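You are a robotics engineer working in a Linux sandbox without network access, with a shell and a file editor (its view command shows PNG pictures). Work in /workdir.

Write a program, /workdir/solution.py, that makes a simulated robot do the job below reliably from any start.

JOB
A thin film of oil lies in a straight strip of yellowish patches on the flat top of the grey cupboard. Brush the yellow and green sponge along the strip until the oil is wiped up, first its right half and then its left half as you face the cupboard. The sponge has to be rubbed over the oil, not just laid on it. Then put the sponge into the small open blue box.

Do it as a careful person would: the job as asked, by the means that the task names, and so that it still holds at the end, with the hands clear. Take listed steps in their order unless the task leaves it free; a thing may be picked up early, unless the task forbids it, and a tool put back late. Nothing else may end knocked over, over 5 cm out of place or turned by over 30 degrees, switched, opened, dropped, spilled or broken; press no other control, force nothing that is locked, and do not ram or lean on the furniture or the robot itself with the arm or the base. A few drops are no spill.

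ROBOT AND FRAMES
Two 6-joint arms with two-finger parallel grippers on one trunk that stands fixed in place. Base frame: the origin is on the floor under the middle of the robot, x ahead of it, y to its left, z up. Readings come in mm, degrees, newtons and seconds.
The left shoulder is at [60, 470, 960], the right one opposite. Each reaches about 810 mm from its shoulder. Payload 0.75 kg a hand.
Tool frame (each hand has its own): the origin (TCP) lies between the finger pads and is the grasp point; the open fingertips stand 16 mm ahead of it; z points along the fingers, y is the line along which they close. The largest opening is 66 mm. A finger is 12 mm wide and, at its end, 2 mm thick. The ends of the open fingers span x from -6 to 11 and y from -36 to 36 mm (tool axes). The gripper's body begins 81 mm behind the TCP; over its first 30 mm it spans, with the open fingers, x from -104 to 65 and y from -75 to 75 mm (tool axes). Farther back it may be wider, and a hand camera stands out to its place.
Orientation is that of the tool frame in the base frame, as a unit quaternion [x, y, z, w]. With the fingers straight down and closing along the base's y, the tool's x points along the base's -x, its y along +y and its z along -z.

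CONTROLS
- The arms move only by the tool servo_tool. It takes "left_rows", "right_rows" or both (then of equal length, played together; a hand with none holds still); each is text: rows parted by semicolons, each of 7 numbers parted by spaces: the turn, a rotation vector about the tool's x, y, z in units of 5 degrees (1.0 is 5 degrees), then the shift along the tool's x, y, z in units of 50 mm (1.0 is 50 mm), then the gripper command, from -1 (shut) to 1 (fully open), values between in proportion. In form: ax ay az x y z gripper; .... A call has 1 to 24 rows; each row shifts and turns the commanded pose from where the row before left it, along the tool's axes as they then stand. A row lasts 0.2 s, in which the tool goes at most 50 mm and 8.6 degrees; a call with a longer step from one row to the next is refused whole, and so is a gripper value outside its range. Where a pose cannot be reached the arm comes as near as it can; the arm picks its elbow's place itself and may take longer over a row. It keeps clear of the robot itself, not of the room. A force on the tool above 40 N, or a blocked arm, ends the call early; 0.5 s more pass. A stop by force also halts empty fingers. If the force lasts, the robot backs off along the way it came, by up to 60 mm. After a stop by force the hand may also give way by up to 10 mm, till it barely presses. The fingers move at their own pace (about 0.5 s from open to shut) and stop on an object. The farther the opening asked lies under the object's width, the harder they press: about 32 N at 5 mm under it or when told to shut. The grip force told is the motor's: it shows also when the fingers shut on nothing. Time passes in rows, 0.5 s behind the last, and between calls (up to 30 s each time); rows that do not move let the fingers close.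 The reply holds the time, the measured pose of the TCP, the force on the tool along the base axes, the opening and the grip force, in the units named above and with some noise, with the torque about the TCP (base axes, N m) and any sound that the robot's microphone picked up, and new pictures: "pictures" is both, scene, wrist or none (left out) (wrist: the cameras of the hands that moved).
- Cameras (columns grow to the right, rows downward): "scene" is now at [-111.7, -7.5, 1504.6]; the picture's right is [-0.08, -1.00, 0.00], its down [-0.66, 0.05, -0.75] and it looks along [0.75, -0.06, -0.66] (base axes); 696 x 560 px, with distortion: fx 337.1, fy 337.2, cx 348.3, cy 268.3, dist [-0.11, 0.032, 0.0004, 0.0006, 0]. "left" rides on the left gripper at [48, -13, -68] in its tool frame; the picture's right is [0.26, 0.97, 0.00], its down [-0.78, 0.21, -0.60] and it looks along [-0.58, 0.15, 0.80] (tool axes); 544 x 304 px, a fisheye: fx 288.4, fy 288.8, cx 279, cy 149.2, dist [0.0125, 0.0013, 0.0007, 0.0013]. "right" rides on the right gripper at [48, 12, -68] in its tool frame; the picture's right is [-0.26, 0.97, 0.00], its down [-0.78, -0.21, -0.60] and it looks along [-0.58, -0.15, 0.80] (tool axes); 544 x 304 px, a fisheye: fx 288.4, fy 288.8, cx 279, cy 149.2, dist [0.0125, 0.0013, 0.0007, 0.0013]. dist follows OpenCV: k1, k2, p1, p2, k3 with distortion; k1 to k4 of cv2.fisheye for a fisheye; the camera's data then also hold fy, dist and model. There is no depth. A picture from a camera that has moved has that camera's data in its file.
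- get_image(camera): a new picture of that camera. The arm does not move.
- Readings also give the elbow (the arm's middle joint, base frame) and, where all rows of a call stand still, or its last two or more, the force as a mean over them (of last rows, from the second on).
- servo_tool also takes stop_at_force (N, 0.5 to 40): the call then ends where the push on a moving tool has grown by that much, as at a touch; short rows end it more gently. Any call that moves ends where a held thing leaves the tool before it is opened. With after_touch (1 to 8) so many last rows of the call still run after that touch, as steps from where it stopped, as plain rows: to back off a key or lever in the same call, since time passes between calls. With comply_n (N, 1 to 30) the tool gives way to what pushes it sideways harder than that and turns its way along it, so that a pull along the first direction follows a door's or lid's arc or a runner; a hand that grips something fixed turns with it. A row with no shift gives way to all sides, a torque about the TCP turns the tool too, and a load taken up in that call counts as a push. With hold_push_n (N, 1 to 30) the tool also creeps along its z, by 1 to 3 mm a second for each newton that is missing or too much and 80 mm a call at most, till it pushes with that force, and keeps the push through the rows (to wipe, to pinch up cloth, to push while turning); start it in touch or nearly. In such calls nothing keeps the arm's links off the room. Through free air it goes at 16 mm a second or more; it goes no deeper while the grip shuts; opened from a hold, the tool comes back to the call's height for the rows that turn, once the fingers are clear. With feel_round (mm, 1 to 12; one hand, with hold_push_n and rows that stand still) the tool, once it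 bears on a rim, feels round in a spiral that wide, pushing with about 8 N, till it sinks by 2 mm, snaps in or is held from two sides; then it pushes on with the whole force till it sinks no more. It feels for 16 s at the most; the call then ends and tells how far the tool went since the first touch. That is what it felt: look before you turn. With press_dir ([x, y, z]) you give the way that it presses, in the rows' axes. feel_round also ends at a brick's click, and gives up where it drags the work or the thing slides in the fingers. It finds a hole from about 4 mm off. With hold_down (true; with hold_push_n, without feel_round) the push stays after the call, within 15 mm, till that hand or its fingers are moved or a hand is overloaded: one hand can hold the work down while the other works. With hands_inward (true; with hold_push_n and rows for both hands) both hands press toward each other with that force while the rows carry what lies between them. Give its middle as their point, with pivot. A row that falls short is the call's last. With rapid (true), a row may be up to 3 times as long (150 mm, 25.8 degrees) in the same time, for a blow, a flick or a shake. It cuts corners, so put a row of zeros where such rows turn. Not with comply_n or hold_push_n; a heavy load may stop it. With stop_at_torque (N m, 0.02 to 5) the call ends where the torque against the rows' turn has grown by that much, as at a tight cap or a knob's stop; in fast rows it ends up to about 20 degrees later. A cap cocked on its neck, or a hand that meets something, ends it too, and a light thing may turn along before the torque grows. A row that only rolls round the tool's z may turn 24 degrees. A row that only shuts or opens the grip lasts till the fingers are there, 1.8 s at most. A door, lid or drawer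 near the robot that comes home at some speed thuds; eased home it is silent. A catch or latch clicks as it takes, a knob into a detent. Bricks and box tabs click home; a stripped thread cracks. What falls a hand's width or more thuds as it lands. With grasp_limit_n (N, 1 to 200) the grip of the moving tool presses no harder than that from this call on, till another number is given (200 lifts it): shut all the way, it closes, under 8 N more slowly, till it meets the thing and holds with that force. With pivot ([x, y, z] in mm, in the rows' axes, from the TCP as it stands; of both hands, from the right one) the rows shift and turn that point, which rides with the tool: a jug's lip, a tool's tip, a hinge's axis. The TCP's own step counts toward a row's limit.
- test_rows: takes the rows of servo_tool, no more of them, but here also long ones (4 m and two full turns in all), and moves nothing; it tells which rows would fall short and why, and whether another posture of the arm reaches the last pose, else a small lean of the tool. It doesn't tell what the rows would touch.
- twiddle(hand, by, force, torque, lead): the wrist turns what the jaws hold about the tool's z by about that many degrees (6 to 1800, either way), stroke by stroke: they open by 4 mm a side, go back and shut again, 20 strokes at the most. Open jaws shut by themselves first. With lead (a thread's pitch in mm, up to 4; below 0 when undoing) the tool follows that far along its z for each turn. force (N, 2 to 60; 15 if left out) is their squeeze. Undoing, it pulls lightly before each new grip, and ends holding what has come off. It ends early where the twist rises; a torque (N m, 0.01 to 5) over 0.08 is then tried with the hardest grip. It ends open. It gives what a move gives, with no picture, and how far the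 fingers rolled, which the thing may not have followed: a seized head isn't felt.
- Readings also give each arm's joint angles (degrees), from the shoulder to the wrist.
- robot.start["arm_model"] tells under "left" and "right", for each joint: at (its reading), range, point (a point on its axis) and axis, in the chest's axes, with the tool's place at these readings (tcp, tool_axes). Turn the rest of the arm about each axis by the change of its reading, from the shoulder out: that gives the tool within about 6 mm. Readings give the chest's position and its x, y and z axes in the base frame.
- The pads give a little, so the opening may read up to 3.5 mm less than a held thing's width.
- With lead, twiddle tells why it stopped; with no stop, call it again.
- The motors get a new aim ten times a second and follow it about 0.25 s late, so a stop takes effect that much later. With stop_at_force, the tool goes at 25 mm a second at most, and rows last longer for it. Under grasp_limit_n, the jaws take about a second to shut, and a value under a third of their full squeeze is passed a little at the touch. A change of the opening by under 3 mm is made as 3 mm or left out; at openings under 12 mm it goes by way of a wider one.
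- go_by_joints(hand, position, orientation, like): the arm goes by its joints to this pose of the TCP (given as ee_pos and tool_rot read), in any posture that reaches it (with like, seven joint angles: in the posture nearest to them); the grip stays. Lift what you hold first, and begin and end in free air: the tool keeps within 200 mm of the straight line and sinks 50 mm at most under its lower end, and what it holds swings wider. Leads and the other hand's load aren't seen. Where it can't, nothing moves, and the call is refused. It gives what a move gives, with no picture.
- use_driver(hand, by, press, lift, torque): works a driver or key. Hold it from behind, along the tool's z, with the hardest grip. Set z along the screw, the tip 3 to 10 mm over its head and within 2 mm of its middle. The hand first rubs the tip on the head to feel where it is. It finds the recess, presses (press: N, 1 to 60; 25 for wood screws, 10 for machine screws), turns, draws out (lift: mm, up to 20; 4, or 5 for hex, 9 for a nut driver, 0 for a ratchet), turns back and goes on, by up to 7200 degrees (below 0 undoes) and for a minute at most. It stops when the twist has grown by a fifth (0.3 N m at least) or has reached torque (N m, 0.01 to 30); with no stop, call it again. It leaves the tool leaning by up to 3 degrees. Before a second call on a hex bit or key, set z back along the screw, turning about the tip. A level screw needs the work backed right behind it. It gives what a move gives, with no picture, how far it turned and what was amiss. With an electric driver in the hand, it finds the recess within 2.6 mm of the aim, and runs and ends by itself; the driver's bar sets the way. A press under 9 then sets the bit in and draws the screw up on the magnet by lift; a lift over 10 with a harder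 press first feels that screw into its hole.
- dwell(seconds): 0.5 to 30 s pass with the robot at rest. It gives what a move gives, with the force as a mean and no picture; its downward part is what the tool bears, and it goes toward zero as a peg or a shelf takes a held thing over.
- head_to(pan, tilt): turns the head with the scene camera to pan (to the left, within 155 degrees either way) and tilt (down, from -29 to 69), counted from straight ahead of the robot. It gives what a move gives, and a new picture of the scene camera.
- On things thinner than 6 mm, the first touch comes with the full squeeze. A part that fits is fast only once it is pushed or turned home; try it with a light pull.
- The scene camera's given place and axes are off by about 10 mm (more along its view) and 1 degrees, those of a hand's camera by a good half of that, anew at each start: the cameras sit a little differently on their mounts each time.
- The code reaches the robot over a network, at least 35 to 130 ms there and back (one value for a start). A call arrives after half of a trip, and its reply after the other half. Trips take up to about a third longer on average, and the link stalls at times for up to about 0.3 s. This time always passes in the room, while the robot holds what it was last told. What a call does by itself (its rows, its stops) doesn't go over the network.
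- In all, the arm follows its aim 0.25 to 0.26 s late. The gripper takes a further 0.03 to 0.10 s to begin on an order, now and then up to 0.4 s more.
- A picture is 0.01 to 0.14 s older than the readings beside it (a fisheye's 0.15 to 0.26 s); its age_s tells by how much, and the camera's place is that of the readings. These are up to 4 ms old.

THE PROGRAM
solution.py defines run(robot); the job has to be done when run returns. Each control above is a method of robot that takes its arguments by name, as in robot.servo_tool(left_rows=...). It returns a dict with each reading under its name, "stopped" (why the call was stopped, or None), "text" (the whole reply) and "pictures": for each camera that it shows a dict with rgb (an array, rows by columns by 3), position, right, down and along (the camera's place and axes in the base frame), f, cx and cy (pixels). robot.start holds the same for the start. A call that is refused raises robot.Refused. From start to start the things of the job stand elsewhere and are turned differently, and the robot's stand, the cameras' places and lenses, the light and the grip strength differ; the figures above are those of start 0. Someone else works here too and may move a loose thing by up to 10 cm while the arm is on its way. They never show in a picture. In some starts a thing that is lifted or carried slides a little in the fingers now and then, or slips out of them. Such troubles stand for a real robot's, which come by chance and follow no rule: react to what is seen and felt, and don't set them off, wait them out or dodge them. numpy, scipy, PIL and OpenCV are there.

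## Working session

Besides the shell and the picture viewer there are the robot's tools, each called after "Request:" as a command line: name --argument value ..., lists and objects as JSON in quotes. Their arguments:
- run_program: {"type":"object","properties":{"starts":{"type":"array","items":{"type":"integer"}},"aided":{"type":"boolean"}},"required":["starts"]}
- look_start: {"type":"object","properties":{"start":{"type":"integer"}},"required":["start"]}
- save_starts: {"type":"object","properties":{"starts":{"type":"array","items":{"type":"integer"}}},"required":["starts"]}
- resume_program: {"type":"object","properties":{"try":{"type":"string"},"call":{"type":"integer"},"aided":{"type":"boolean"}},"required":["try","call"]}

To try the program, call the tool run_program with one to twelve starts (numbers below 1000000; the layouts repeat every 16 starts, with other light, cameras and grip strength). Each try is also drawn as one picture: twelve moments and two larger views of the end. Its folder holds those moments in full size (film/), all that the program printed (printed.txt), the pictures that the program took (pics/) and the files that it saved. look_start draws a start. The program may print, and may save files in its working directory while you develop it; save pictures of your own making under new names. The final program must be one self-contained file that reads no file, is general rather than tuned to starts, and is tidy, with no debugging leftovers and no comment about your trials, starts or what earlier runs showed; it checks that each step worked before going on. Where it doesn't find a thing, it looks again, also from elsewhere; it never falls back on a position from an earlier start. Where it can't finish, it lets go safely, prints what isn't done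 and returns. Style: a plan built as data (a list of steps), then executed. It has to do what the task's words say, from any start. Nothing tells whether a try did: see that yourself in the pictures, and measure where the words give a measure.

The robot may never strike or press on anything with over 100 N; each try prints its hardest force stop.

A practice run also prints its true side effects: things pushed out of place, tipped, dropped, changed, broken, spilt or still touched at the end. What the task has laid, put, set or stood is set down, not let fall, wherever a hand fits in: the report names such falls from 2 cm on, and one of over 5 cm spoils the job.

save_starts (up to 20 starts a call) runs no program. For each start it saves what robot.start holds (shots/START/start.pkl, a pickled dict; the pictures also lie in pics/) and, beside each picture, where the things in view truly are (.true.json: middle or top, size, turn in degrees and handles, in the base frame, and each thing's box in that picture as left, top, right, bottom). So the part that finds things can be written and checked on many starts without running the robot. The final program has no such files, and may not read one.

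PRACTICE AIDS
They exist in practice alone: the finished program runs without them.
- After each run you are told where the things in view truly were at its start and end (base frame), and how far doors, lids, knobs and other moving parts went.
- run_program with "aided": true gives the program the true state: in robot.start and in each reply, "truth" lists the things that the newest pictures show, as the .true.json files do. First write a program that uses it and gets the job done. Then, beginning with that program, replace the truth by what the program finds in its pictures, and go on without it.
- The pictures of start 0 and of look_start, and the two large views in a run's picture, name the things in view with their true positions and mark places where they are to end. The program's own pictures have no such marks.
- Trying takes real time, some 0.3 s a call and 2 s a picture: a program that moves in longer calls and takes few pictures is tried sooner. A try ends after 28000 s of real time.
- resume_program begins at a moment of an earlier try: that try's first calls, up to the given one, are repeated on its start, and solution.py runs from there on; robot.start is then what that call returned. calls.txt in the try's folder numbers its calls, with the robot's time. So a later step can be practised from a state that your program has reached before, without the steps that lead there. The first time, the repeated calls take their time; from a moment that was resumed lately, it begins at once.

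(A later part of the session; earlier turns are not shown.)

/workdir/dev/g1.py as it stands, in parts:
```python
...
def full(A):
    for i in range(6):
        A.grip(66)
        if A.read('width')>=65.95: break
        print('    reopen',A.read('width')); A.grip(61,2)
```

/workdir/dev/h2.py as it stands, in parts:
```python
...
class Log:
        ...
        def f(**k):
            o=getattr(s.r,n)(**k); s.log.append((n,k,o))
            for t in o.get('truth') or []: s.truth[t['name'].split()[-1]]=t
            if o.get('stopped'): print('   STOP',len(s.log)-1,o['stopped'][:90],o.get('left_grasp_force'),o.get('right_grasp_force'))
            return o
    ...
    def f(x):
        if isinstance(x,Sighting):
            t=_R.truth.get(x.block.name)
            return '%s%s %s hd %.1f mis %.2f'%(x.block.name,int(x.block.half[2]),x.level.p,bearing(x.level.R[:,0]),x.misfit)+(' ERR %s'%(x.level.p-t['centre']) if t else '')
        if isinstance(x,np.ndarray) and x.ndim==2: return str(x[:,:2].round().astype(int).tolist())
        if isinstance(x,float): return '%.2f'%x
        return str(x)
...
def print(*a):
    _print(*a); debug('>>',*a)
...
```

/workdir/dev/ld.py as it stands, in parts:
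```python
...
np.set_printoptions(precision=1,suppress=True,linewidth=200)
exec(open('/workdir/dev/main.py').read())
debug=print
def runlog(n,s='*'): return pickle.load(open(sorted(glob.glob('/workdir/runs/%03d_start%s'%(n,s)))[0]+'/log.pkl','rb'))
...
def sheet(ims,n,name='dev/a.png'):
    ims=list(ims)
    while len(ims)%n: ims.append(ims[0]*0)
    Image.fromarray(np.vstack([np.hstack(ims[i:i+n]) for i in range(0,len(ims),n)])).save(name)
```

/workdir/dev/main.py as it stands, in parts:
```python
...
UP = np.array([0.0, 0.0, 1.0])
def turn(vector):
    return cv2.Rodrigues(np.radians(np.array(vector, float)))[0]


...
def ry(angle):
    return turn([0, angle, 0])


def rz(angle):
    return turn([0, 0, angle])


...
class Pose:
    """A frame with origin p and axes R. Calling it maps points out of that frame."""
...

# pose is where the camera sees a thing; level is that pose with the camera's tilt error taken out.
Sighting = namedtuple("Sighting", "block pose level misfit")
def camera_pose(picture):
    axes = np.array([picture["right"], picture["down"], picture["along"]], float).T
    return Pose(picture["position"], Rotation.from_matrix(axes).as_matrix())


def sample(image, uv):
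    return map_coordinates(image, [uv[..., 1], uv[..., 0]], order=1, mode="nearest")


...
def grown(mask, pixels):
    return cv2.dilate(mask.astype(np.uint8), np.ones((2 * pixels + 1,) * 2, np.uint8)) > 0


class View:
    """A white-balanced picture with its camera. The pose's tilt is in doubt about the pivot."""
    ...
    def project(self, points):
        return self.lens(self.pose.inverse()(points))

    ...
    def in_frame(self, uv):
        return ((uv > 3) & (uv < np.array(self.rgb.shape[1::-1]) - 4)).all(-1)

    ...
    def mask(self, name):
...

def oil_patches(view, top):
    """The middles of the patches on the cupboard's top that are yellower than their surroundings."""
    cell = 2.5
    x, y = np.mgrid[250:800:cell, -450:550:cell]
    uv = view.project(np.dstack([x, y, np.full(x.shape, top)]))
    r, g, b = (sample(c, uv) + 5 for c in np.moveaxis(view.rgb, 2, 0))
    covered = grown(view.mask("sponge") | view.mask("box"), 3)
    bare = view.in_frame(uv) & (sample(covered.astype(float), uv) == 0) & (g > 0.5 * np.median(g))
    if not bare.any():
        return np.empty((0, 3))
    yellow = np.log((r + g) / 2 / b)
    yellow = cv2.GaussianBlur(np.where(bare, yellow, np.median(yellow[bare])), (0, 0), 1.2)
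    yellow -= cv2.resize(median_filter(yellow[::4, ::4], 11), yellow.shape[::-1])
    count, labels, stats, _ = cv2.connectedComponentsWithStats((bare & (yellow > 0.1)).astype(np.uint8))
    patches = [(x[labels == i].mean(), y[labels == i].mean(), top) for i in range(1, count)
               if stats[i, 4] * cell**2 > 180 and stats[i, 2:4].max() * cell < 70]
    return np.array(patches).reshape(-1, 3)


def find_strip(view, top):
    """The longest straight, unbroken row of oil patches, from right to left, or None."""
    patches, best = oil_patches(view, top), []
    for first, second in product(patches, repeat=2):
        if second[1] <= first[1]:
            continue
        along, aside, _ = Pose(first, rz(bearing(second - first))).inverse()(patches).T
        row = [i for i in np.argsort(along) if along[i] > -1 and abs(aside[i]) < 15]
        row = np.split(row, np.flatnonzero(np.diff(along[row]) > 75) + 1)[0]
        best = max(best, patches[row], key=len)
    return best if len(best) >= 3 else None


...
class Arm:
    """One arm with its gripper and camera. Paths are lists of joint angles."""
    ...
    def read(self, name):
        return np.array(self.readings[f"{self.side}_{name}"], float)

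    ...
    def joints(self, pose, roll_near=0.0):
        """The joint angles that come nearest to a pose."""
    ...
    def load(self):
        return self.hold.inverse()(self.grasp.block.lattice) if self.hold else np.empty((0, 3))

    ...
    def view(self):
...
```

View /workdir/runs/010_start11/film.png

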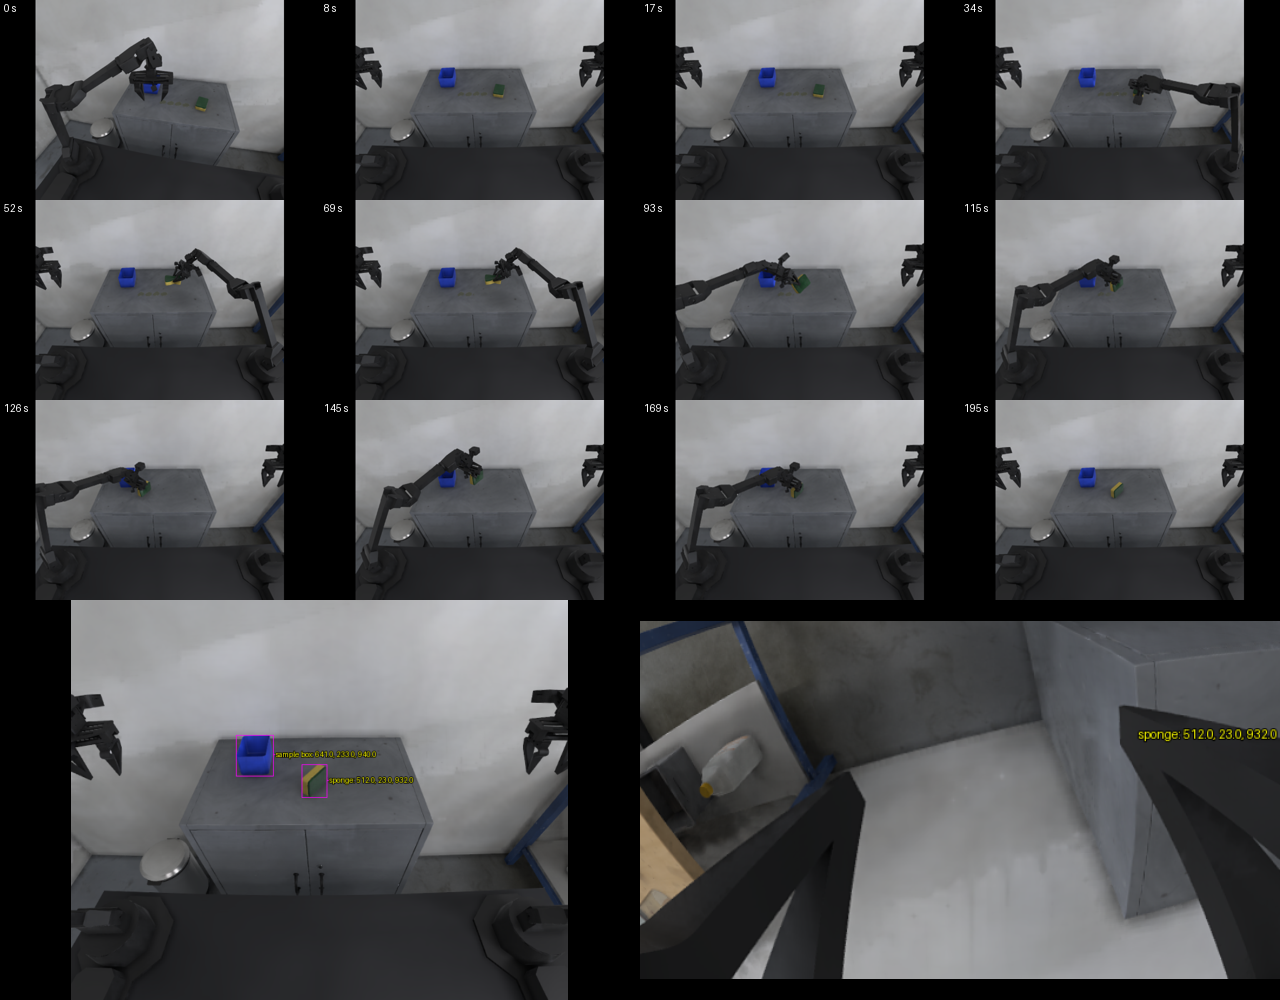

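```bash
cd /workdir && cat > dev/t11.py <<'EOF'
exec(open('dev/ld.py').read())
np.set_printoptions(precision=2)
def torques(A):
    P=A.pose; q=A.joints(P); F=A.read('contact_force'); T=A.read('torque')
    b=rz(q[0]); u=b@ry(q[1]); f=b@ry(q[1]+q[2]); el=A.shoulder+u[:,2]*A.upper; w=el+f[:,2]*A.fore
    ax=[UP,b[:,1],b[:,1],f[:,2],(f@rz(q[3]))[:,1],P.R[:,2]]; pt=[A.shoulder,A.shoulder,el,w,w,w]
    return q,np.array([a@(np.cross((P.p-p)/1000,F)+T) for a,p in zip(ax,pt)])
if __name__=='__main__':
  for st,side in ((11,'left'),(11,'right'),(0,'left')):
    L=runlog(10,st)
    class R: start=L[0][2]
    rd=dict(R.start); A=Arm(R,side,rd); q0=A.joints(A.pose); print(st,side)
    for i,(n,k,o) in enumerate(L[:78]):
        if side+'_rows' in k:
            rd.update(o); q,t=torques(A); print(i,q[1:3].round(),(q-q0)[1:3].round(1),t,round(np.linalg.norm(A.read('contact_force'))),'STOP' if o['stopped'] else ''); q0=q
EOF
python3 dev/t11.py
```

```text
11 left
4 [-8. 79.] [-31.7  37.7] [-0.31  0.22 -4.17 -0.18 -2.19 -0.05] 17 
6 [48. 23.] [ 56.  -55.8] [-0.3   1.83  4.35 -0.22  4.36  0.05] 21 
9 [-9. 79.] [-56.6  55.7] [-0.28  0.1  -4.39 -0.33 -3.04  0.  ] 16 
43 [15. 83.] [23.5  4. ] [-0.15 -2.63 -1.91 -0.55  0.23  0.01] 6 
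45 [24. 71.] [  9.5 -12. ] [-1.72  0.15  4.05  0.74  3.2   0.03] 16 
47 [30. 67.] [ 6.1 -4.4] [-1.54  0.71  4.88  0.75  3.49 -0.01] 19 
49 [31. 66.] [ 0.1 -0.3] [-1.48 -1.06  2.18  0.29  2.28  0.1 ] 12 
53 [54. 23.] [ 23.  -43.6] [ 0.53  4.47  7.79  0.01  6.78 -0.01] 36 
55 [49. 43.] [-4.1 20. ] [ 0.38 -2.1  -7.66  0.14 -5.93 -0.01] 33 
56 [37. 67.] [-12.9  24.3] [ 0.22  2.11  6.6   0.08  3.85 -0.04] 22 
57 [32. 75.] [-4.3  8.2] [-0.24  0.26 -5.71 -0.13 -3.64  0.07] 23 
58 [48. 41.] [ 15.5 -34.5] [-0.01  4.99  5.21 -0.02  2.5  -0.  ] 15 
59 [54. 21.] [  6.7 -20.3] [ 0.1   4.81  7.91  0.01  6.97 -0.07] 37 
62 [49. 43.] [-5.2 22.7] [ 0.03 -1.96 -7.56  0.01 -5.84 -0.01] 33 
63 [36. 68.] [-12.9  25. ] [ 0.15  2.02  6.48  0.04  3.73 -0.03] 21 
64 [32. 76.] [-4.2  7.8] [-0.3   0.34 -5.38 -0.16 -3.43  0.04] 22 
65 [48. 42.] [ 15.9 -34.3] [ 0.7   5.22  4.6   0.15  1.83 -0.03] 12 
66 [54. 22.] [  5.6 -20. ] [-0.21  5.31  8.19 -0.04  6.88 -0.02] 37 
69 [54. 20.] [ 0.6 -2. ] [-0.81 -2.19 -3.42 -0.06 -2.99 -0.03] 17 STOP
70 [54. 22.] [-0.4  1.8] [-0.26 -3.85 -6.02 -0.03 -5.07  0.08] 28 
72 [54. 20.] [ 0.1 -1.1] [-0.03 -1.16 -1.48  0.16 -1.11 -0.02] 7 STOP
73 [55. 20.] [ 1.  -0.7] [ 0.14 -3.66 -5.77  0.03 -5.04  0.04] 27 
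75 [54. 20.] [-0.8 -0.2] [0.71 4.79 6.56 0.11 5.4  0.02] 29 STOP
76 [49. 43.] [-4.5 23.5] [ 0.05 -1.72 -7.29  0.21 -5.73  0.04] 33 
77 [49. 47.] [-0.8  4.5] [-0.33 -1.11 -7.06 -0.1  -5.41 -0.11] 32 
11 right
13 [28. 59.] [ 35.6 -20.6] [-1.67  1.7   5.52  0.5   3.66  0.02] 20 
14 [45. 48.] [ 17.5 -10.7] [-3.02  1.69  5.91  0.56  5.1   0.07] 24 
17 [37. 67.] [-7.9 19. ] [ 1.89  0.24 -5.14 -0.54 -3.68 -0.07] 22 
19 [37. 69.] [0.1 1.7] [-0.1  -2.7  -2.67 -0.47 -0.63  0.05] 7 
21 [38. 71.] [1.  1.7] [-0.1  -1.58  0.19 -0.11  0.57 -0.04] 6 
23 [40. 69.] [ 1.3 -1.8] [-2.39  0.85  5.26  0.48  3.34  0.06] 20 
25 [46. 58.] [  6.6 -10.9] [-2.58  1.89  6.    0.82  4.04  0.1 ] 23 
27 [47. 59.] [0.7 0.8] [ 0.52 -2.61 -1.88 -0.46 -0.18 -0.02] 5 
29 [47. 59.] [-0.   0.2] [ 0.81 -3.05 -3.2  -0.65 -1.09 -0.01] 8 
31 [47. 59.] [0.  0.1] [ 0.75 -2.7  -3.53 -0.59 -1.69  0.04] 9 
32 [46. 54.] [-1.1 -4.8] [-0.35  4.96  3.37  0.8   0.41  0.05] 10 
33 [50. 33.] [  4.1 -21.6] [ 0.06 -1.92 -1.22 -0.03 -0.1  -0.04] 4 
34 [54. 30.] [ 4.1 -2.9] [-3.22 -2.19 -6.9   0.27 -6.89  0.04] 37 
36 [49. 50.] [-5.1 20.2] [-2.88 -0.57 -6.06  0.37 -5.13 -0.03] 29 
37 [50. 53.] [0.9 3.3] [-1.18 -1.68 -6.34  0.98 -4.48 -0.05] 26 
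38 [49. 50.] [-0.6 -3.6] [ 0.09  5.    3.29 -0.83  0.38 -0.03] 9 
39 [49. 49.] [-0.3 -1.1] [-0.05  4.79  2.82 -0.74  0.04 -0.02] 9 
40 [52. 31.] [  3.6 -17.5] [ 3.03  3.37  6.88 -0.45  5.98 -0.01] 32 
42 [34. 62.] [-18.4  30.5] [-3.31  0.4  -5.05  0.42 -4.01 -0.08] 25 
50 [33. 62.] [-0.5  0.5] [-2.89  0.05 -4.23  0.4  -3.24 -0.01] 20 
51 [23. 67.] [-10.3   4.7] [-2.01  1.09 -3.82  0.51 -3.77  0.02] 19 
52 [-9. 79.] [-32.1  12.7] [ 0.61 -0.24 -4.21  0.64 -2.69  0.  ] 15 
0 left
5 [-8. 80.] [-30.1  36.5] [-0.06 -0.04 -4.06 -0.03 -1.97 -0.06] 16 
7 [19. 69.] [ 26.8 -11.1] [ 0.3   0.94  4.74  0.11  3.23 -0.03] 16 
10 [-9. 80.] [-27.4  10.8] [-0.34  0.2  -4.09 -0.3  -2.97 -0.02] 15 
45 [15. 84.] [24.3  3.7] [ 0.19 -2.26 -1.42 -0.38  0.16 -0.02] 5 
47 [30. 60.] [ 14.6 -24.2] [-2.61  0.63  4.76  0.75  3.63 -0.04] 21 
49 [34. 58.] [ 3.8 -1.9] [-1.77  0.85  4.92  0.84  4.   -0.03] 20 
51 [34. 58.] [ 0.1 -0.1] [-1.49 -1.8   2.27  0.38  2.68  0.06] 16 
55 [50. 27.] [ 16.  -30.2] [ 0.49  0.01  4.89  0.02  5.52 -0.  ] 31 
57 [47. 46.] [-2.7 18.6] [ 0.07 -0.95 -6.4   0.03 -5.13 -0.02] 29 
58 [46. 51.] [-1.7  4.8] [ 0.72 -0.14  4.63  0.19  3.77  0.  ] 23 
59 [45. 48.] [-0.3 -2.8] [ 0.62 -0.14  2.21  0.19  1.81  0.02] 12 
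60 [45. 44.] [ 0.  -3.8] [ 0.29  0.54  1.82  0.07  1.25 -0.01] 8 
61 [50. 26.] [  5.2 -17.7] [-0.59  0.23  5.05 -0.16  5.66  0.  ] 31 
64 [31. 57.] [-19.   30.6] [ 1.66 -0.11 -5.31 -0.41 -4.3  -0.05] 24 
65 [30. 58.] [-1.3  1.1] [ 2.56 -0.23 -5.47 -0.25 -4.33  0.01] 24 
67 [30. 63.] [-0.1  4.9] [ 0.76 -1.02 -1.48  0.   -0.65 -0.01] 4 
69 [30. 67.] [0.1 3.6] [-0.14 -2.2  -1.76 -0.41  0.02 -0.01] 6 
71 [32. 70.] [1.9 3.5] [-0.95 -1.58 -0.44 -0.36  0.36  0.  ] 4 
73 [32. 73.] [0.5 2.5] [ 0.62 -3.67 -2.52 -0.59  0.16 -0.04] 9 
75 [33. 73.] [0.2 0.7] [ 0.56 -2.46 -2.08 -0.28 -0.11 -0.04] 7 
76 [31. 58.] [ -2.  -15.1] [-0.4   3.19  2.7   0.72  0.28  0.05] 9 
77 [-9. 79.] [-39.9  20.9] [-0.34  0.24 -3.64 -0.37 -2.66  0.04] 14 
```

```bash
cd /workdir && cat > dev/t12.py <<'EOF'
exec(open('dev/t11.py').read().split("if __name__")[0])
def track(L,side):
    class R: start=L[0][2]
    rd=dict(R.start); A=Arm(R,side,rd); A.span+=5.9; C=A.pose; qc0=A.joints(C)
    for i,(n,k,o) in enumerate(L):
        if side+'_rows' in k:
            rd.update(o); hist=[A.joints(C)]
            for row in k[side+'_rows'].split(';'):
                r=np.array(row.split(),float); C=C@Pose(r[3:6]*50,turn(r[:3]*5)); hist.append(A.joints(C))
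            if o['stopped']: C=A.pose
            q,t=torques(A); qc=A.joints(C)
            yield i,q,hist[-1]-hist[max(-4,-len(hist))],qc-q,np.array([t[1]-t[4],t[2]-t[4]]),o
if __name__=='__main__':
  for st,side in ((11,'left'),(11,'right'),(0,'left'),(0,'right')):
    print(st,side)
    for i,q,d,off,t,o in track(runlog(10,st)[:78],side):
        print(i,q[1:3].round(),'d',d[1:3].round(1),'off',off,'tau',t,'STOP' if o['stopped'] else '')
EOF
python3 dev/t12.py
cat > dev/t13.py <<'EOF'
exec(open('dev/ld.py').read())
sys.path.insert(0,'dev'); from cam import top
L=runlog(10,11); ims=[]
for i in (11,41,60,67):
    p=L[i][2]['pictures']['scene']; im,X,Y=top(p,900,440,570,-80,200,.6); ims.append(np.clip((im.astype(float)-np.median(im))*3+128,0,255).astype(np.uint8))
sheet(ims,2)
EOF
python3 dev/t13.py
```

```text
11 left
4 [-8. 79.] d [-2.4  2.9] off [-1.17 -0.92  0.42  0.82 -0.67 -0.9 ] tau [ 2.4  -1.98] 
6 [48. 23.] d [ 4.7 -4.8] off [-0.62  0.42 -0.6   0.94 -0.18 -0.13] tau [-2.53 -0.01] 
9 [-9. 79.] d [-4.3  4.3] off [-1.39 -1.06  0.46  1.09 -0.08 -1.17] tau [ 3.14 -1.35] 
43 [15. 83.] d [1.7 0.3] off [-0.47  1.08 -0.   -0.21 -0.72  0.49] tau [-2.86 -2.14] 
45 [24. 71.] d [ 2.4 -3.3] off [-0.2   0.83 -0.87  0.19 -0.43  0.26] tau [-3.04  0.85] 
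47 [30. 67.] d [ 2.  -1.5] off [-0.22  0.65 -0.58  0.03 -0.57  0.26] tau [-2.78  1.39] 
49 [31. 66.] d [0. 0.] off [ 0.02  0.5  -0.23  0.16 -0.62 -0.08] tau [-3.34 -0.09] 
53 [54. 23.] d [ 3.3 -6.4] off [-0.26  0.91 -1.53  0.37  0.55 -0.01] tau [-2.31  1.01] 
55 [49. 43.] d [-1.8  7. ] off [-0.19 -2.15  0.34  0.26 -0.6  -0.11] tau [ 3.83 -1.72] 
56 [37. 67.] d [ 2.9 -4.8] off [-0.23  0.63 -0.42  0.63 -0.46 -0.4 ] tau [-1.74  2.75] 
57 [32. 75.] d [-2.7  4.2] off [ 0.14 -2.28  1.02  0.33 -0.79 -0.03] tau [ 3.89 -2.07] 
58 [48. 41.] d [-0.1 -2.8] off [-0.28 -1.73  0.25  0.29 -0.52  0.15] tau [2.49 2.71] 
59 [54. 21.] d [ 2.  -6.3] off [-0.02 -0.66  1.45  0.15 -0.83  0.25] tau [-2.16  0.94] 
62 [49. 43.] d [-1.5  5.6] off [-0.34 -2.74  1.45  0.53 -0.99 -0.25] tau [ 3.88 -1.72] 
63 [36. 68.] d [ 2.9 -4.8] off [-0.36  0.55 -0.36  0.72 -0.16 -0.49] tau [-1.71  2.75] 
64 [32. 76.] d [-2.6  4.2] off [ 0.   -2.38  1.45  0.64 -1.28 -0.05] tau [ 3.76 -1.95] 
65 [48. 42.] d [-0.2 -2.7] off [-0.42 -2.5   1.21  0.43 -0.99  0.21] tau [3.39 2.77] 
66 [54. 22.] d [ 1.7 -6.1] off [-0.15 -0.95  2.1   0.14 -1.15  0.31] tau [-1.57  1.3 ] 
69 [54. 20.] d [-1.4  4.8] off [0. 0. 0. 0. 0. 0.] tau [ 0.8  -0.43] STOP
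70 [54. 22.] d [-0.2  5.7] off [ 0.15 -0.27  0.03 -0.33 -0.41 -0.09] tau [ 1.21 -0.96] 
72 [54. 20.] d [-1.5  5.2] off [0. 0. 0. 0. 0. 0.] tau [-0.05 -0.37] STOP
73 [55. 20.] d [-0.2  5.7] off [ 0.09 -1.31  1.85 -0.26 -1.29 -0.16] tau [ 1.38 -0.74] 
75 [54. 20.] d [-1.4  4.9] off [0. 0. 0. 0. 0. 0.] tau [-0.61  1.16] STOP
76 [49. 43.] d [-1.4  6. ] off [-0.05 -2.01  0.9  -0.03 -0.56  0.34] tau [ 4.01 -1.56] 
77 [49. 47.] d [-0.4  2.9] off [ 0.15 -1.91  0.94  0.5  -0.99 -0.18] tau [ 4.3  -1.65] 
11 right
13 [28. 59.] d [ 4.6 -2.7] off [-0.13  0.28 -0.51  0.13 -0.11 -0.24] tau [-1.96  1.86] 
14 [45. 48.] d [ 1.6 -1. ] off [-0.06 -0.38  0.12  0.16 -0.76 -0.16] tau [-3.4   0.82] 
17 [37. 67.] d [-5.  11.9] off [-0.25 -2.2   0.33  0.5  -0.44  0.11] tau [ 3.92 -1.45] 
19 [37. 69.] d [0.6 1.3] off [-0.22 -0.31  0.67  0.55 -0.65 -0.09] tau [-2.07 -2.04] 
21 [38. 71.] d [0.6 0.5] off [ 0.02  0.    0.33  0.1  -0.39  0.25] tau [-2.15 -0.38] 
23 [40. 69.] d [ 0.7 -1.1] off [ 0.05  0.09 -0.64  0.34 -0.08 -0.08] tau [-2.49  1.92] 
25 [46. 58.] d [ 2.8 -4.6] off [ 0.02  0.14 -0.76  0.4   0.02 -0.37] tau [-2.15  1.95] 
27 [47. 59.] d [0.4 0.6] off [-0.09  0.18  0.16  0.05 -0.33  0.19] tau [-2.43 -1.69] 
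29 [47. 59.] d [-0.6  0.5] off [-0.29 -0.36  0.41  0.51 -0.61 -0.32] tau [-1.95 -2.11] 
31 [47. 59.] d [0. 0.] off [-0.23 -0.41  0.31  0.59 -0.18  0.02] tau [-1.   -1.83] 
32 [46. 54.] d [-0.6 -1.9] off [-0.24 -2.5  -0.52  0.64  0.09 -0.34] tau [4.55 2.96] 
33 [50. 33.] d [ 0.9 -1.5] off [-0.39 -0.51  0.54  0.81 -0.39  0.07] tau [-1.82 -1.12] 
34 [54. 30.] d [-2.1  4.1] off [-0.31 -2.5   0.45  0.79 -0.11 -0.46] tau [ 4.7  -0.01] 
36 [49. 50.] d [-1.7  6.8] off [-0.1  -2.34  0.54  0.67 -0.43 -0.5 ] tau [ 4.56 -0.93] 
37 [50. 53.] d [-3.1  5.8] off [-0.47 -1.76  0.43  0.38 -0.13 -0.32] tau [ 2.8  -1.86] 
38 [49. 50.] d [-1.1 -2.8] off [-0.09 -2.62 -0.09  0.54 -0.15 -0.23] tau [4.62 2.91] 
39 [49. 49.] d [-0.3 -1.1] off [-0.16 -2.56 -0.04  0.66 -0.22 -0.2 ] tau [4.75 2.78] 
40 [52. 31.] d [ 1.6 -6. ] off [-0.02  0.17 -0.7   0.55  0.28  0.12] tau [-2.61  0.9 ] 
42 [34. 62.] d [-1.6  2.6] off [ 0.07 -2.11  0.14  0.85 -0.22 -0.25] tau [ 4.41 -1.04] 
50 [33. 62.] d [0. 0.] off [ 0.   -1.64 -0.39  0.74  0.23 -0.2 ] tau [ 3.28 -0.99] 
51 [23. 67.] d [-1.6  0.5] off [-0.37 -1.95  0.52  0.9   0.16 -0.54] tau [ 4.85 -0.06] 
52 [-9. 79.] d [-2.1  0.8] off [-0.31 -0.94  0.66 -0.07  0.1  -0.63] tau [ 2.45 -1.52] 
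0 left
5 [-8. 80.] d [-2.5  3. ] off [-1.06 -0.85 -0.78  1.18  0.69 -0.7 ] tau [ 1.93 -2.09] 
7 [19. 69.] d [ 3.  -1.1] off [-0.6   0.57 -0.32  0.57 -0.24 -0.38] tau [-2.29  1.51] 
10 [-9. 80.] d [-3.   1.1] off [-1.02 -0.62 -0.41  1.13  0.56 -0.7 ] tau [ 3.17 -1.11] 
45 [15. 84.] d [1.7 0.3] off [-0.45  0.31 -0.42  0.74  0.01 -0.53] tau [-2.42 -1.58] 
47 [30. 60.] d [ 3.5 -6. ] off [-0.4   0.   -0.72  0.58  0.24 -0.47] tau [-3.    1.13] 
49 [34. 58.] d [ 1.3 -0.7] off [-0.28 -0.04 -0.61  0.64  0.08 -0.22] tau [-3.16  0.92] 
51 [34. 58.] d [0. 0.] off [-0.3  -0.13 -0.46  0.68  0.09 -0.38] tau [-4.47 -0.41] 
55 [50. 27.] d [ 2.4 -4.4] off [-0.62  0.68 -1.43  1.15  0.56 -0.39] tau [-5.51 -0.63] 
57 [47. 46.] d [-1.4  6.4] off [-0.3  -2.39 -0.09  0.99 -0.09 -0.44] tau [ 4.18 -1.27] 
58 [46. 51.] d [ 3.8 -6.6] off [-0.22  0.14 -0.75  0.42  0.44  0.22] tau [-3.91  0.86] 
59 [45. 48.] d [-0.6 -4.7] off [-0.37 -1.52 -0.28  0.55  0.18  0.06] tau [-1.95  0.4 ] 
60 [45. 44.] d [-0.1 -2.9] off [-0.19 -1.78 -0.66  0.23  0.35  0.42] tau [-0.71  0.57] 
61 [50. 26.] d [ 2.  -6.2] off [ 0.1   0.48 -1.51  0.38  0.82  0.39] tau [-5.43 -0.61] 
64 [31. 57.] d [-1.9  5.4] off [-0.17 -2.43  0.1   0.61 -0.13  0.13] tau [ 4.2 -1. ] 
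65 [30. 58.] d [-1.2  0.9] off [-0.61 -2.26 -0.11  1.01  0.14 -0.33] tau [ 4.1  -1.14] 
67 [30. 63.] d [0.7 1.7] off [-0.38 -0.41 -0.46  0.64  0.35 -0.51] tau [-0.37 -0.83] 
69 [30. 67.] d [0.3 1.4] off [ 0.01  0.22 -0.32  0.59  0.29 -0.3 ] tau [-2.22 -1.78] 
71 [32. 70.] d [0.5 1.1] off [-0.1  -0.18 -0.18  0.78  0.35 -0.49] tau [-1.94 -0.79] 
73 [32. 73.] d [0.4 1.5] off [-0.22  0.03  0.35  0.82 -0.17 -0.14] tau [-3.82 -2.67] 
75 [33. 73.] d [0. 0.] off [-0.14 -0.13 -0.31  1.01  0.37 -0.43] tau [-2.35 -1.96] 
76 [31. 58.] d [ 0.5 -2.5] off [-0.14 -1.49 -1.69  0.89  1.19 -0.54] tau [2.92 2.42] 
77 [-9. 79.] d [-1.5  0.8] off [-0.95 -0.65 -1.04  1.31  0.95 -1.1 ] tau [ 2.9  -0.98] 
0 right
4 [-8. 80.] d [-2.9  3.7] off [ 1.19 -0.76 -0.02 -1.11  0.06  0.58] tau [ 1.82 -1.56] 
14 [26. 78.] d [ 3.1 -0.1] off [ 0.08  0.6  -0.06 -0.77 -0.3  -0.42] tau [-2.69  1.03] 
15 [26. 78.] d [0. 0.] off [ 0.07  0.53  0.04 -0.77 -0.33 -0.41] tau [-2.77  0.83] 
18 [21. 91.] d [-7.5 13.6] off [-0.12 -1.11  0.71 -0.78 -0.43  0.49] tau [ 3.03 -1.26] 
20 [22. 94.] d [0.8 1.2] off [ 0.05  0.69  0.33 -0.51 -0.29  0.07] tau [-2.14 -2.15] 
22 [22. 96.] d [0.3 1.2] off [ 0.35  0.79  0.4  -0.91 -0.07  0.71] tau [-2.62 -2.18] 
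24 [23. 96.] d [0.2 0.1] off [ 0.3   0.68  0.22 -0.73 -0.    0.26] tau [-2.25 -1.76] 
26 [32. 82.] d [ 2.6 -3.7] off [-0.18  0.81 -0.61 -0.29  0.43 -0.03] tau [-1.89  1.78] 
28 [32. 84.] d [-0.4  1.8] off [-0.08 -1.31  0.41 -0.45 -0.07  0.18] tau [ 3.37 -1.11] 
30 [32. 85.] d [-0.3  0.2] off [ 0.26 -1.28  0.26 -0.79  0.    0.07] tau [ 3.49 -1.16] 
32 [32. 85.] d [0. 0.] off [0. 0. 0. 0. 0. 0.] tau [-0.46  0.29] STOP
33 [32. 85.] d [0. 0.] off [ 0.   -0.02 -0.02  0.    0.03 -0.02] tau [ 0.47 -1.42] 
34 [28. 81.] d [-1.  -1.6] off [-0.06 -0.91 -1.02  0.12  0.67 -0.4 ] tau [4.08 2.58] 
35 [47. 37.] d [ 3.1 -5.3] off [-0.14  0.05  0.55  0.4  -0.88  0.43] tau [-2.58  0.85] 
36 [55. 28.] d [-2.8  5.9] off [-0.   -1.29 -0.    0.27 -0.36 -0.12] tau [ 2.83 -0.19] 
38 [50. 49.] d [-1.4  5.4] off [ 0.04 -2.03  0.16  0.42 -0.23 -0.14] tau [ 4.62 -0.59] 
39 [51. 51.] d [0.5 1.4] off [ 0.27  0.62 -0.85 -0.33  0.18  0.48] tau [-1.79  1.6 ] 
40 [49. 48.] d [-0.9 -3. ] off [-0.21 -1.85 -0.94 -0.28  0.61  0.45] tau [4.71 2.59] 
41 [49. 48.] d [0. 0.] off [-0.22 -1.91 -0.52 -0.1   0.31  0.37] tau [3.85 2.3 ] 
42 [54. 29.] d [ 1.8 -6.3] off [-0.25  0.52 -0.61 -0.15  0.44  0.3 ] tau [-2.17  0.75] 
44 [34. 61.] d [-1.6  2.6] off [-0.11 -1.6  -0.1   0.4   0.02 -0.49] tau [ 4.27 -0.61] 
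52 [34. 61.] d [0. 0.] off [-0.22 -1.25 -0.2   0.62 -0.03 -0.68] tau [4.38 0.28] 
53 [23. 66.] d [-1.6  0.5] off [-0.22 -1.24  0.17  0.33  0.09 -0.15] tau [ 4.83 -0.06] 
54 [-10.  80.] d [-2.1  0.9] off [ 0.29  0.12 -0.53 -0.86  0.48 -0.04] tau [ 2.7  -1.03] 
```

View /workdir/dev/a.png

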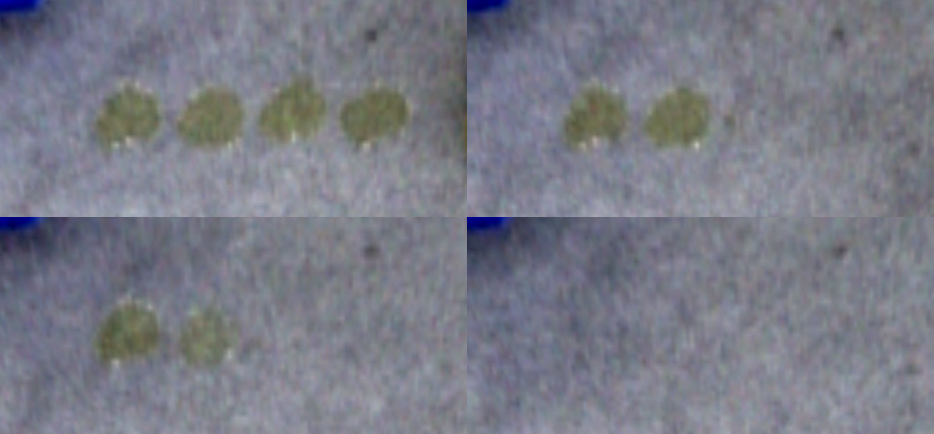

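```bash
cd /workdir && python3 - <<'EOF'
s=open('dev/main.py').read()
a=s.index('def oil_patches(view, top):'); b=s.index('    for first, second in product(patches, repeat=2):')
s=s[:a]+'''def oil_map(view, top):
    """Points on the top, how much yellower each is than its surroundings, and which are in view."""
    x, y = np.mgrid[250:800:OIL_CELL, -450:550:OIL_CELL]
    points = np.dstack([x, y, np.full(x.shape, top)])
    uv = view.project(points)
    r, g, b = (sample(c, uv) + 5 for c in np.moveaxis(view.rgb, 2, 0))
    covered = grown(view.mask("sponge") | view.mask("box"), 3)
    bare = view.in_frame(uv) & (sample(covered.astype(float), uv) == 0) & (g > 0.5 * np.median(g))
    yellow = cv2.GaussianBlur(np.log((r + g) / 2 / b) * bare, (0, 0), 1.6)
    yellow -= cv2.resize(median_filter(yellow[::4, ::4], 11), yellow.shape[::-1])
    return points, yellow * bare, bare


def find_strip(view, top):
    """The middles of the longest straight row of oil patches, from right to left, or None."""
    points, yellow, _ = oil_map(view, top)
    count, labels, stats, _ = cv2.connectedComponentsWithStats((yellow > 0.1).astype(np.uint8))
    patches = np.array([points[labels == i].mean(0) for i in range(1, count)
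                        if stats[i, 4] * OIL_CELL**2 > 180 and stats[i, 2:4].max() * OIL_CELL < 70])
    best = []
'''+s[b:]
s=s.replace('''# pose is where the camera sees''','''OIL_CELL = 2.5
# pose is where the camera sees''')
open('dev/main.py','w').write(s)
EOF
cat > dev/t14.py <<'EOF'
exec(open('dev/ld.py').read())
np.set_printoptions(precision=3)
ims=[]
def show(v,st):
    P,y,bare=oil_map(v,900); d=np.linalg.norm(P[:,:,None]-st,axis=3)
    c=np.unravel_index(np.linalg.norm(P-st.mean(0),axis=2).argmin(),y.shape)
    im=y[c[0]-25:c[0]+25,c[1]-60:c[1]+60][::-1,::-1]
    ims.append(cv2.applyColorMap(cv2.resize(np.clip(im*1500+64,0,255).astype(np.uint8),None,fx=3,fy=3),cv2.COLORMAP_TURBO)[...,::-1])
    return np.array([y[d[...,k]<24].max() for k in range(len(st))]),round(y[(d.min(2)>36)&(d.min(2)<60)].max(),3)
for i in range(16):
    s=pickle.load(open(f'shots/{i}/start.pkl','rb')); p=s['pictures']['scene']; v=View(p,camera_pose(p)); print(i,*show(v,find_strip(v,900)))
for n,s,ii in ((10,11,(11,41,60,67)),(10,0,(12,43,62,79)),(8,2,(22,34,48,82)),(9,2,(0,24,58,71))):
    L=runlog(n,s); st=None
    for i in ii:
        p=L[i][2]['pictures']['scene']; v=View(p,camera_pose(p))
        if st is None: st=find_strip(v,900)
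        print(n,s,i,*show(v,st))
sheet(ims,4)
EOF
python3 dev/t14.py
```

```text
0 [0.156 0.175 0.173 0.177] 0.012
1 [0.175 0.173 0.175 0.18 ] 0.003
2 [0.155 0.156 0.159 0.167] 0.007
3 [0.16  0.163 0.167 0.173] 0.002
4 [0.172 0.172 0.171 0.178] 0.005
5 [0.171 0.173 0.176 0.187] 0.005
6 [0.171 0.169 0.168 0.18 ] 0.007
7 [0.171 0.175 0.176 0.182] 0.022
8 [0.151 0.16  0.168 0.172] 0.006
9 [0.166 0.166 0.165 0.169] 0.007
10 [0.171 0.169 0.167 0.172] 0.004
11 [0.15  0.166 0.166 0.162] 0.02
12 [0.176 0.176 0.178 0.181] 0.007
13 [0.17  0.178 0.175 0.184] 0.004
14 [0.169 0.175 0.174 0.171] 0.024
15 [0.174 0.178 0.178 0.187] 0.002
10 11 11 [0.147 0.163 0.159 0.169] 0.007
10 11 41 [0.012 0.03  0.159 0.171] 0.017
10 11 60 [0.009 0.009 0.109 0.159] 0.015
10 11 67 [0.005 0.015 0.012 0.007] 0.014
10 0 12 [0.169 0.17  0.168 0.178] 0.014
10 0 43 [0.013 0.071 0.158 0.167] 0.012
10 0 62 [0.01  0.012 0.074 0.106] 0.014
10 0 79 [0.007 0.008 0.076 0.103] 0.015
8 2 22 [0.138 0.147 0.154 0.161] 0.017
8 2 34 [0.012 0.013 0.156 0.155] 0.015
8 2 48 [0.008 0.009 0.151 0.157] 0.02
8 2 82 [0.014 0.009 0.15  0.159] 0.014
9 2 0 [0.155 0.156 0.159 0.167] 0.007
9 2 24 [0.007 0.013 0.156 0.159] 0.011
9 2 58 [0.002 0.006 0.008 0.01 ] 0.006
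9 2 71 [0.002 0.006 0.006 0.003] 0.006
```

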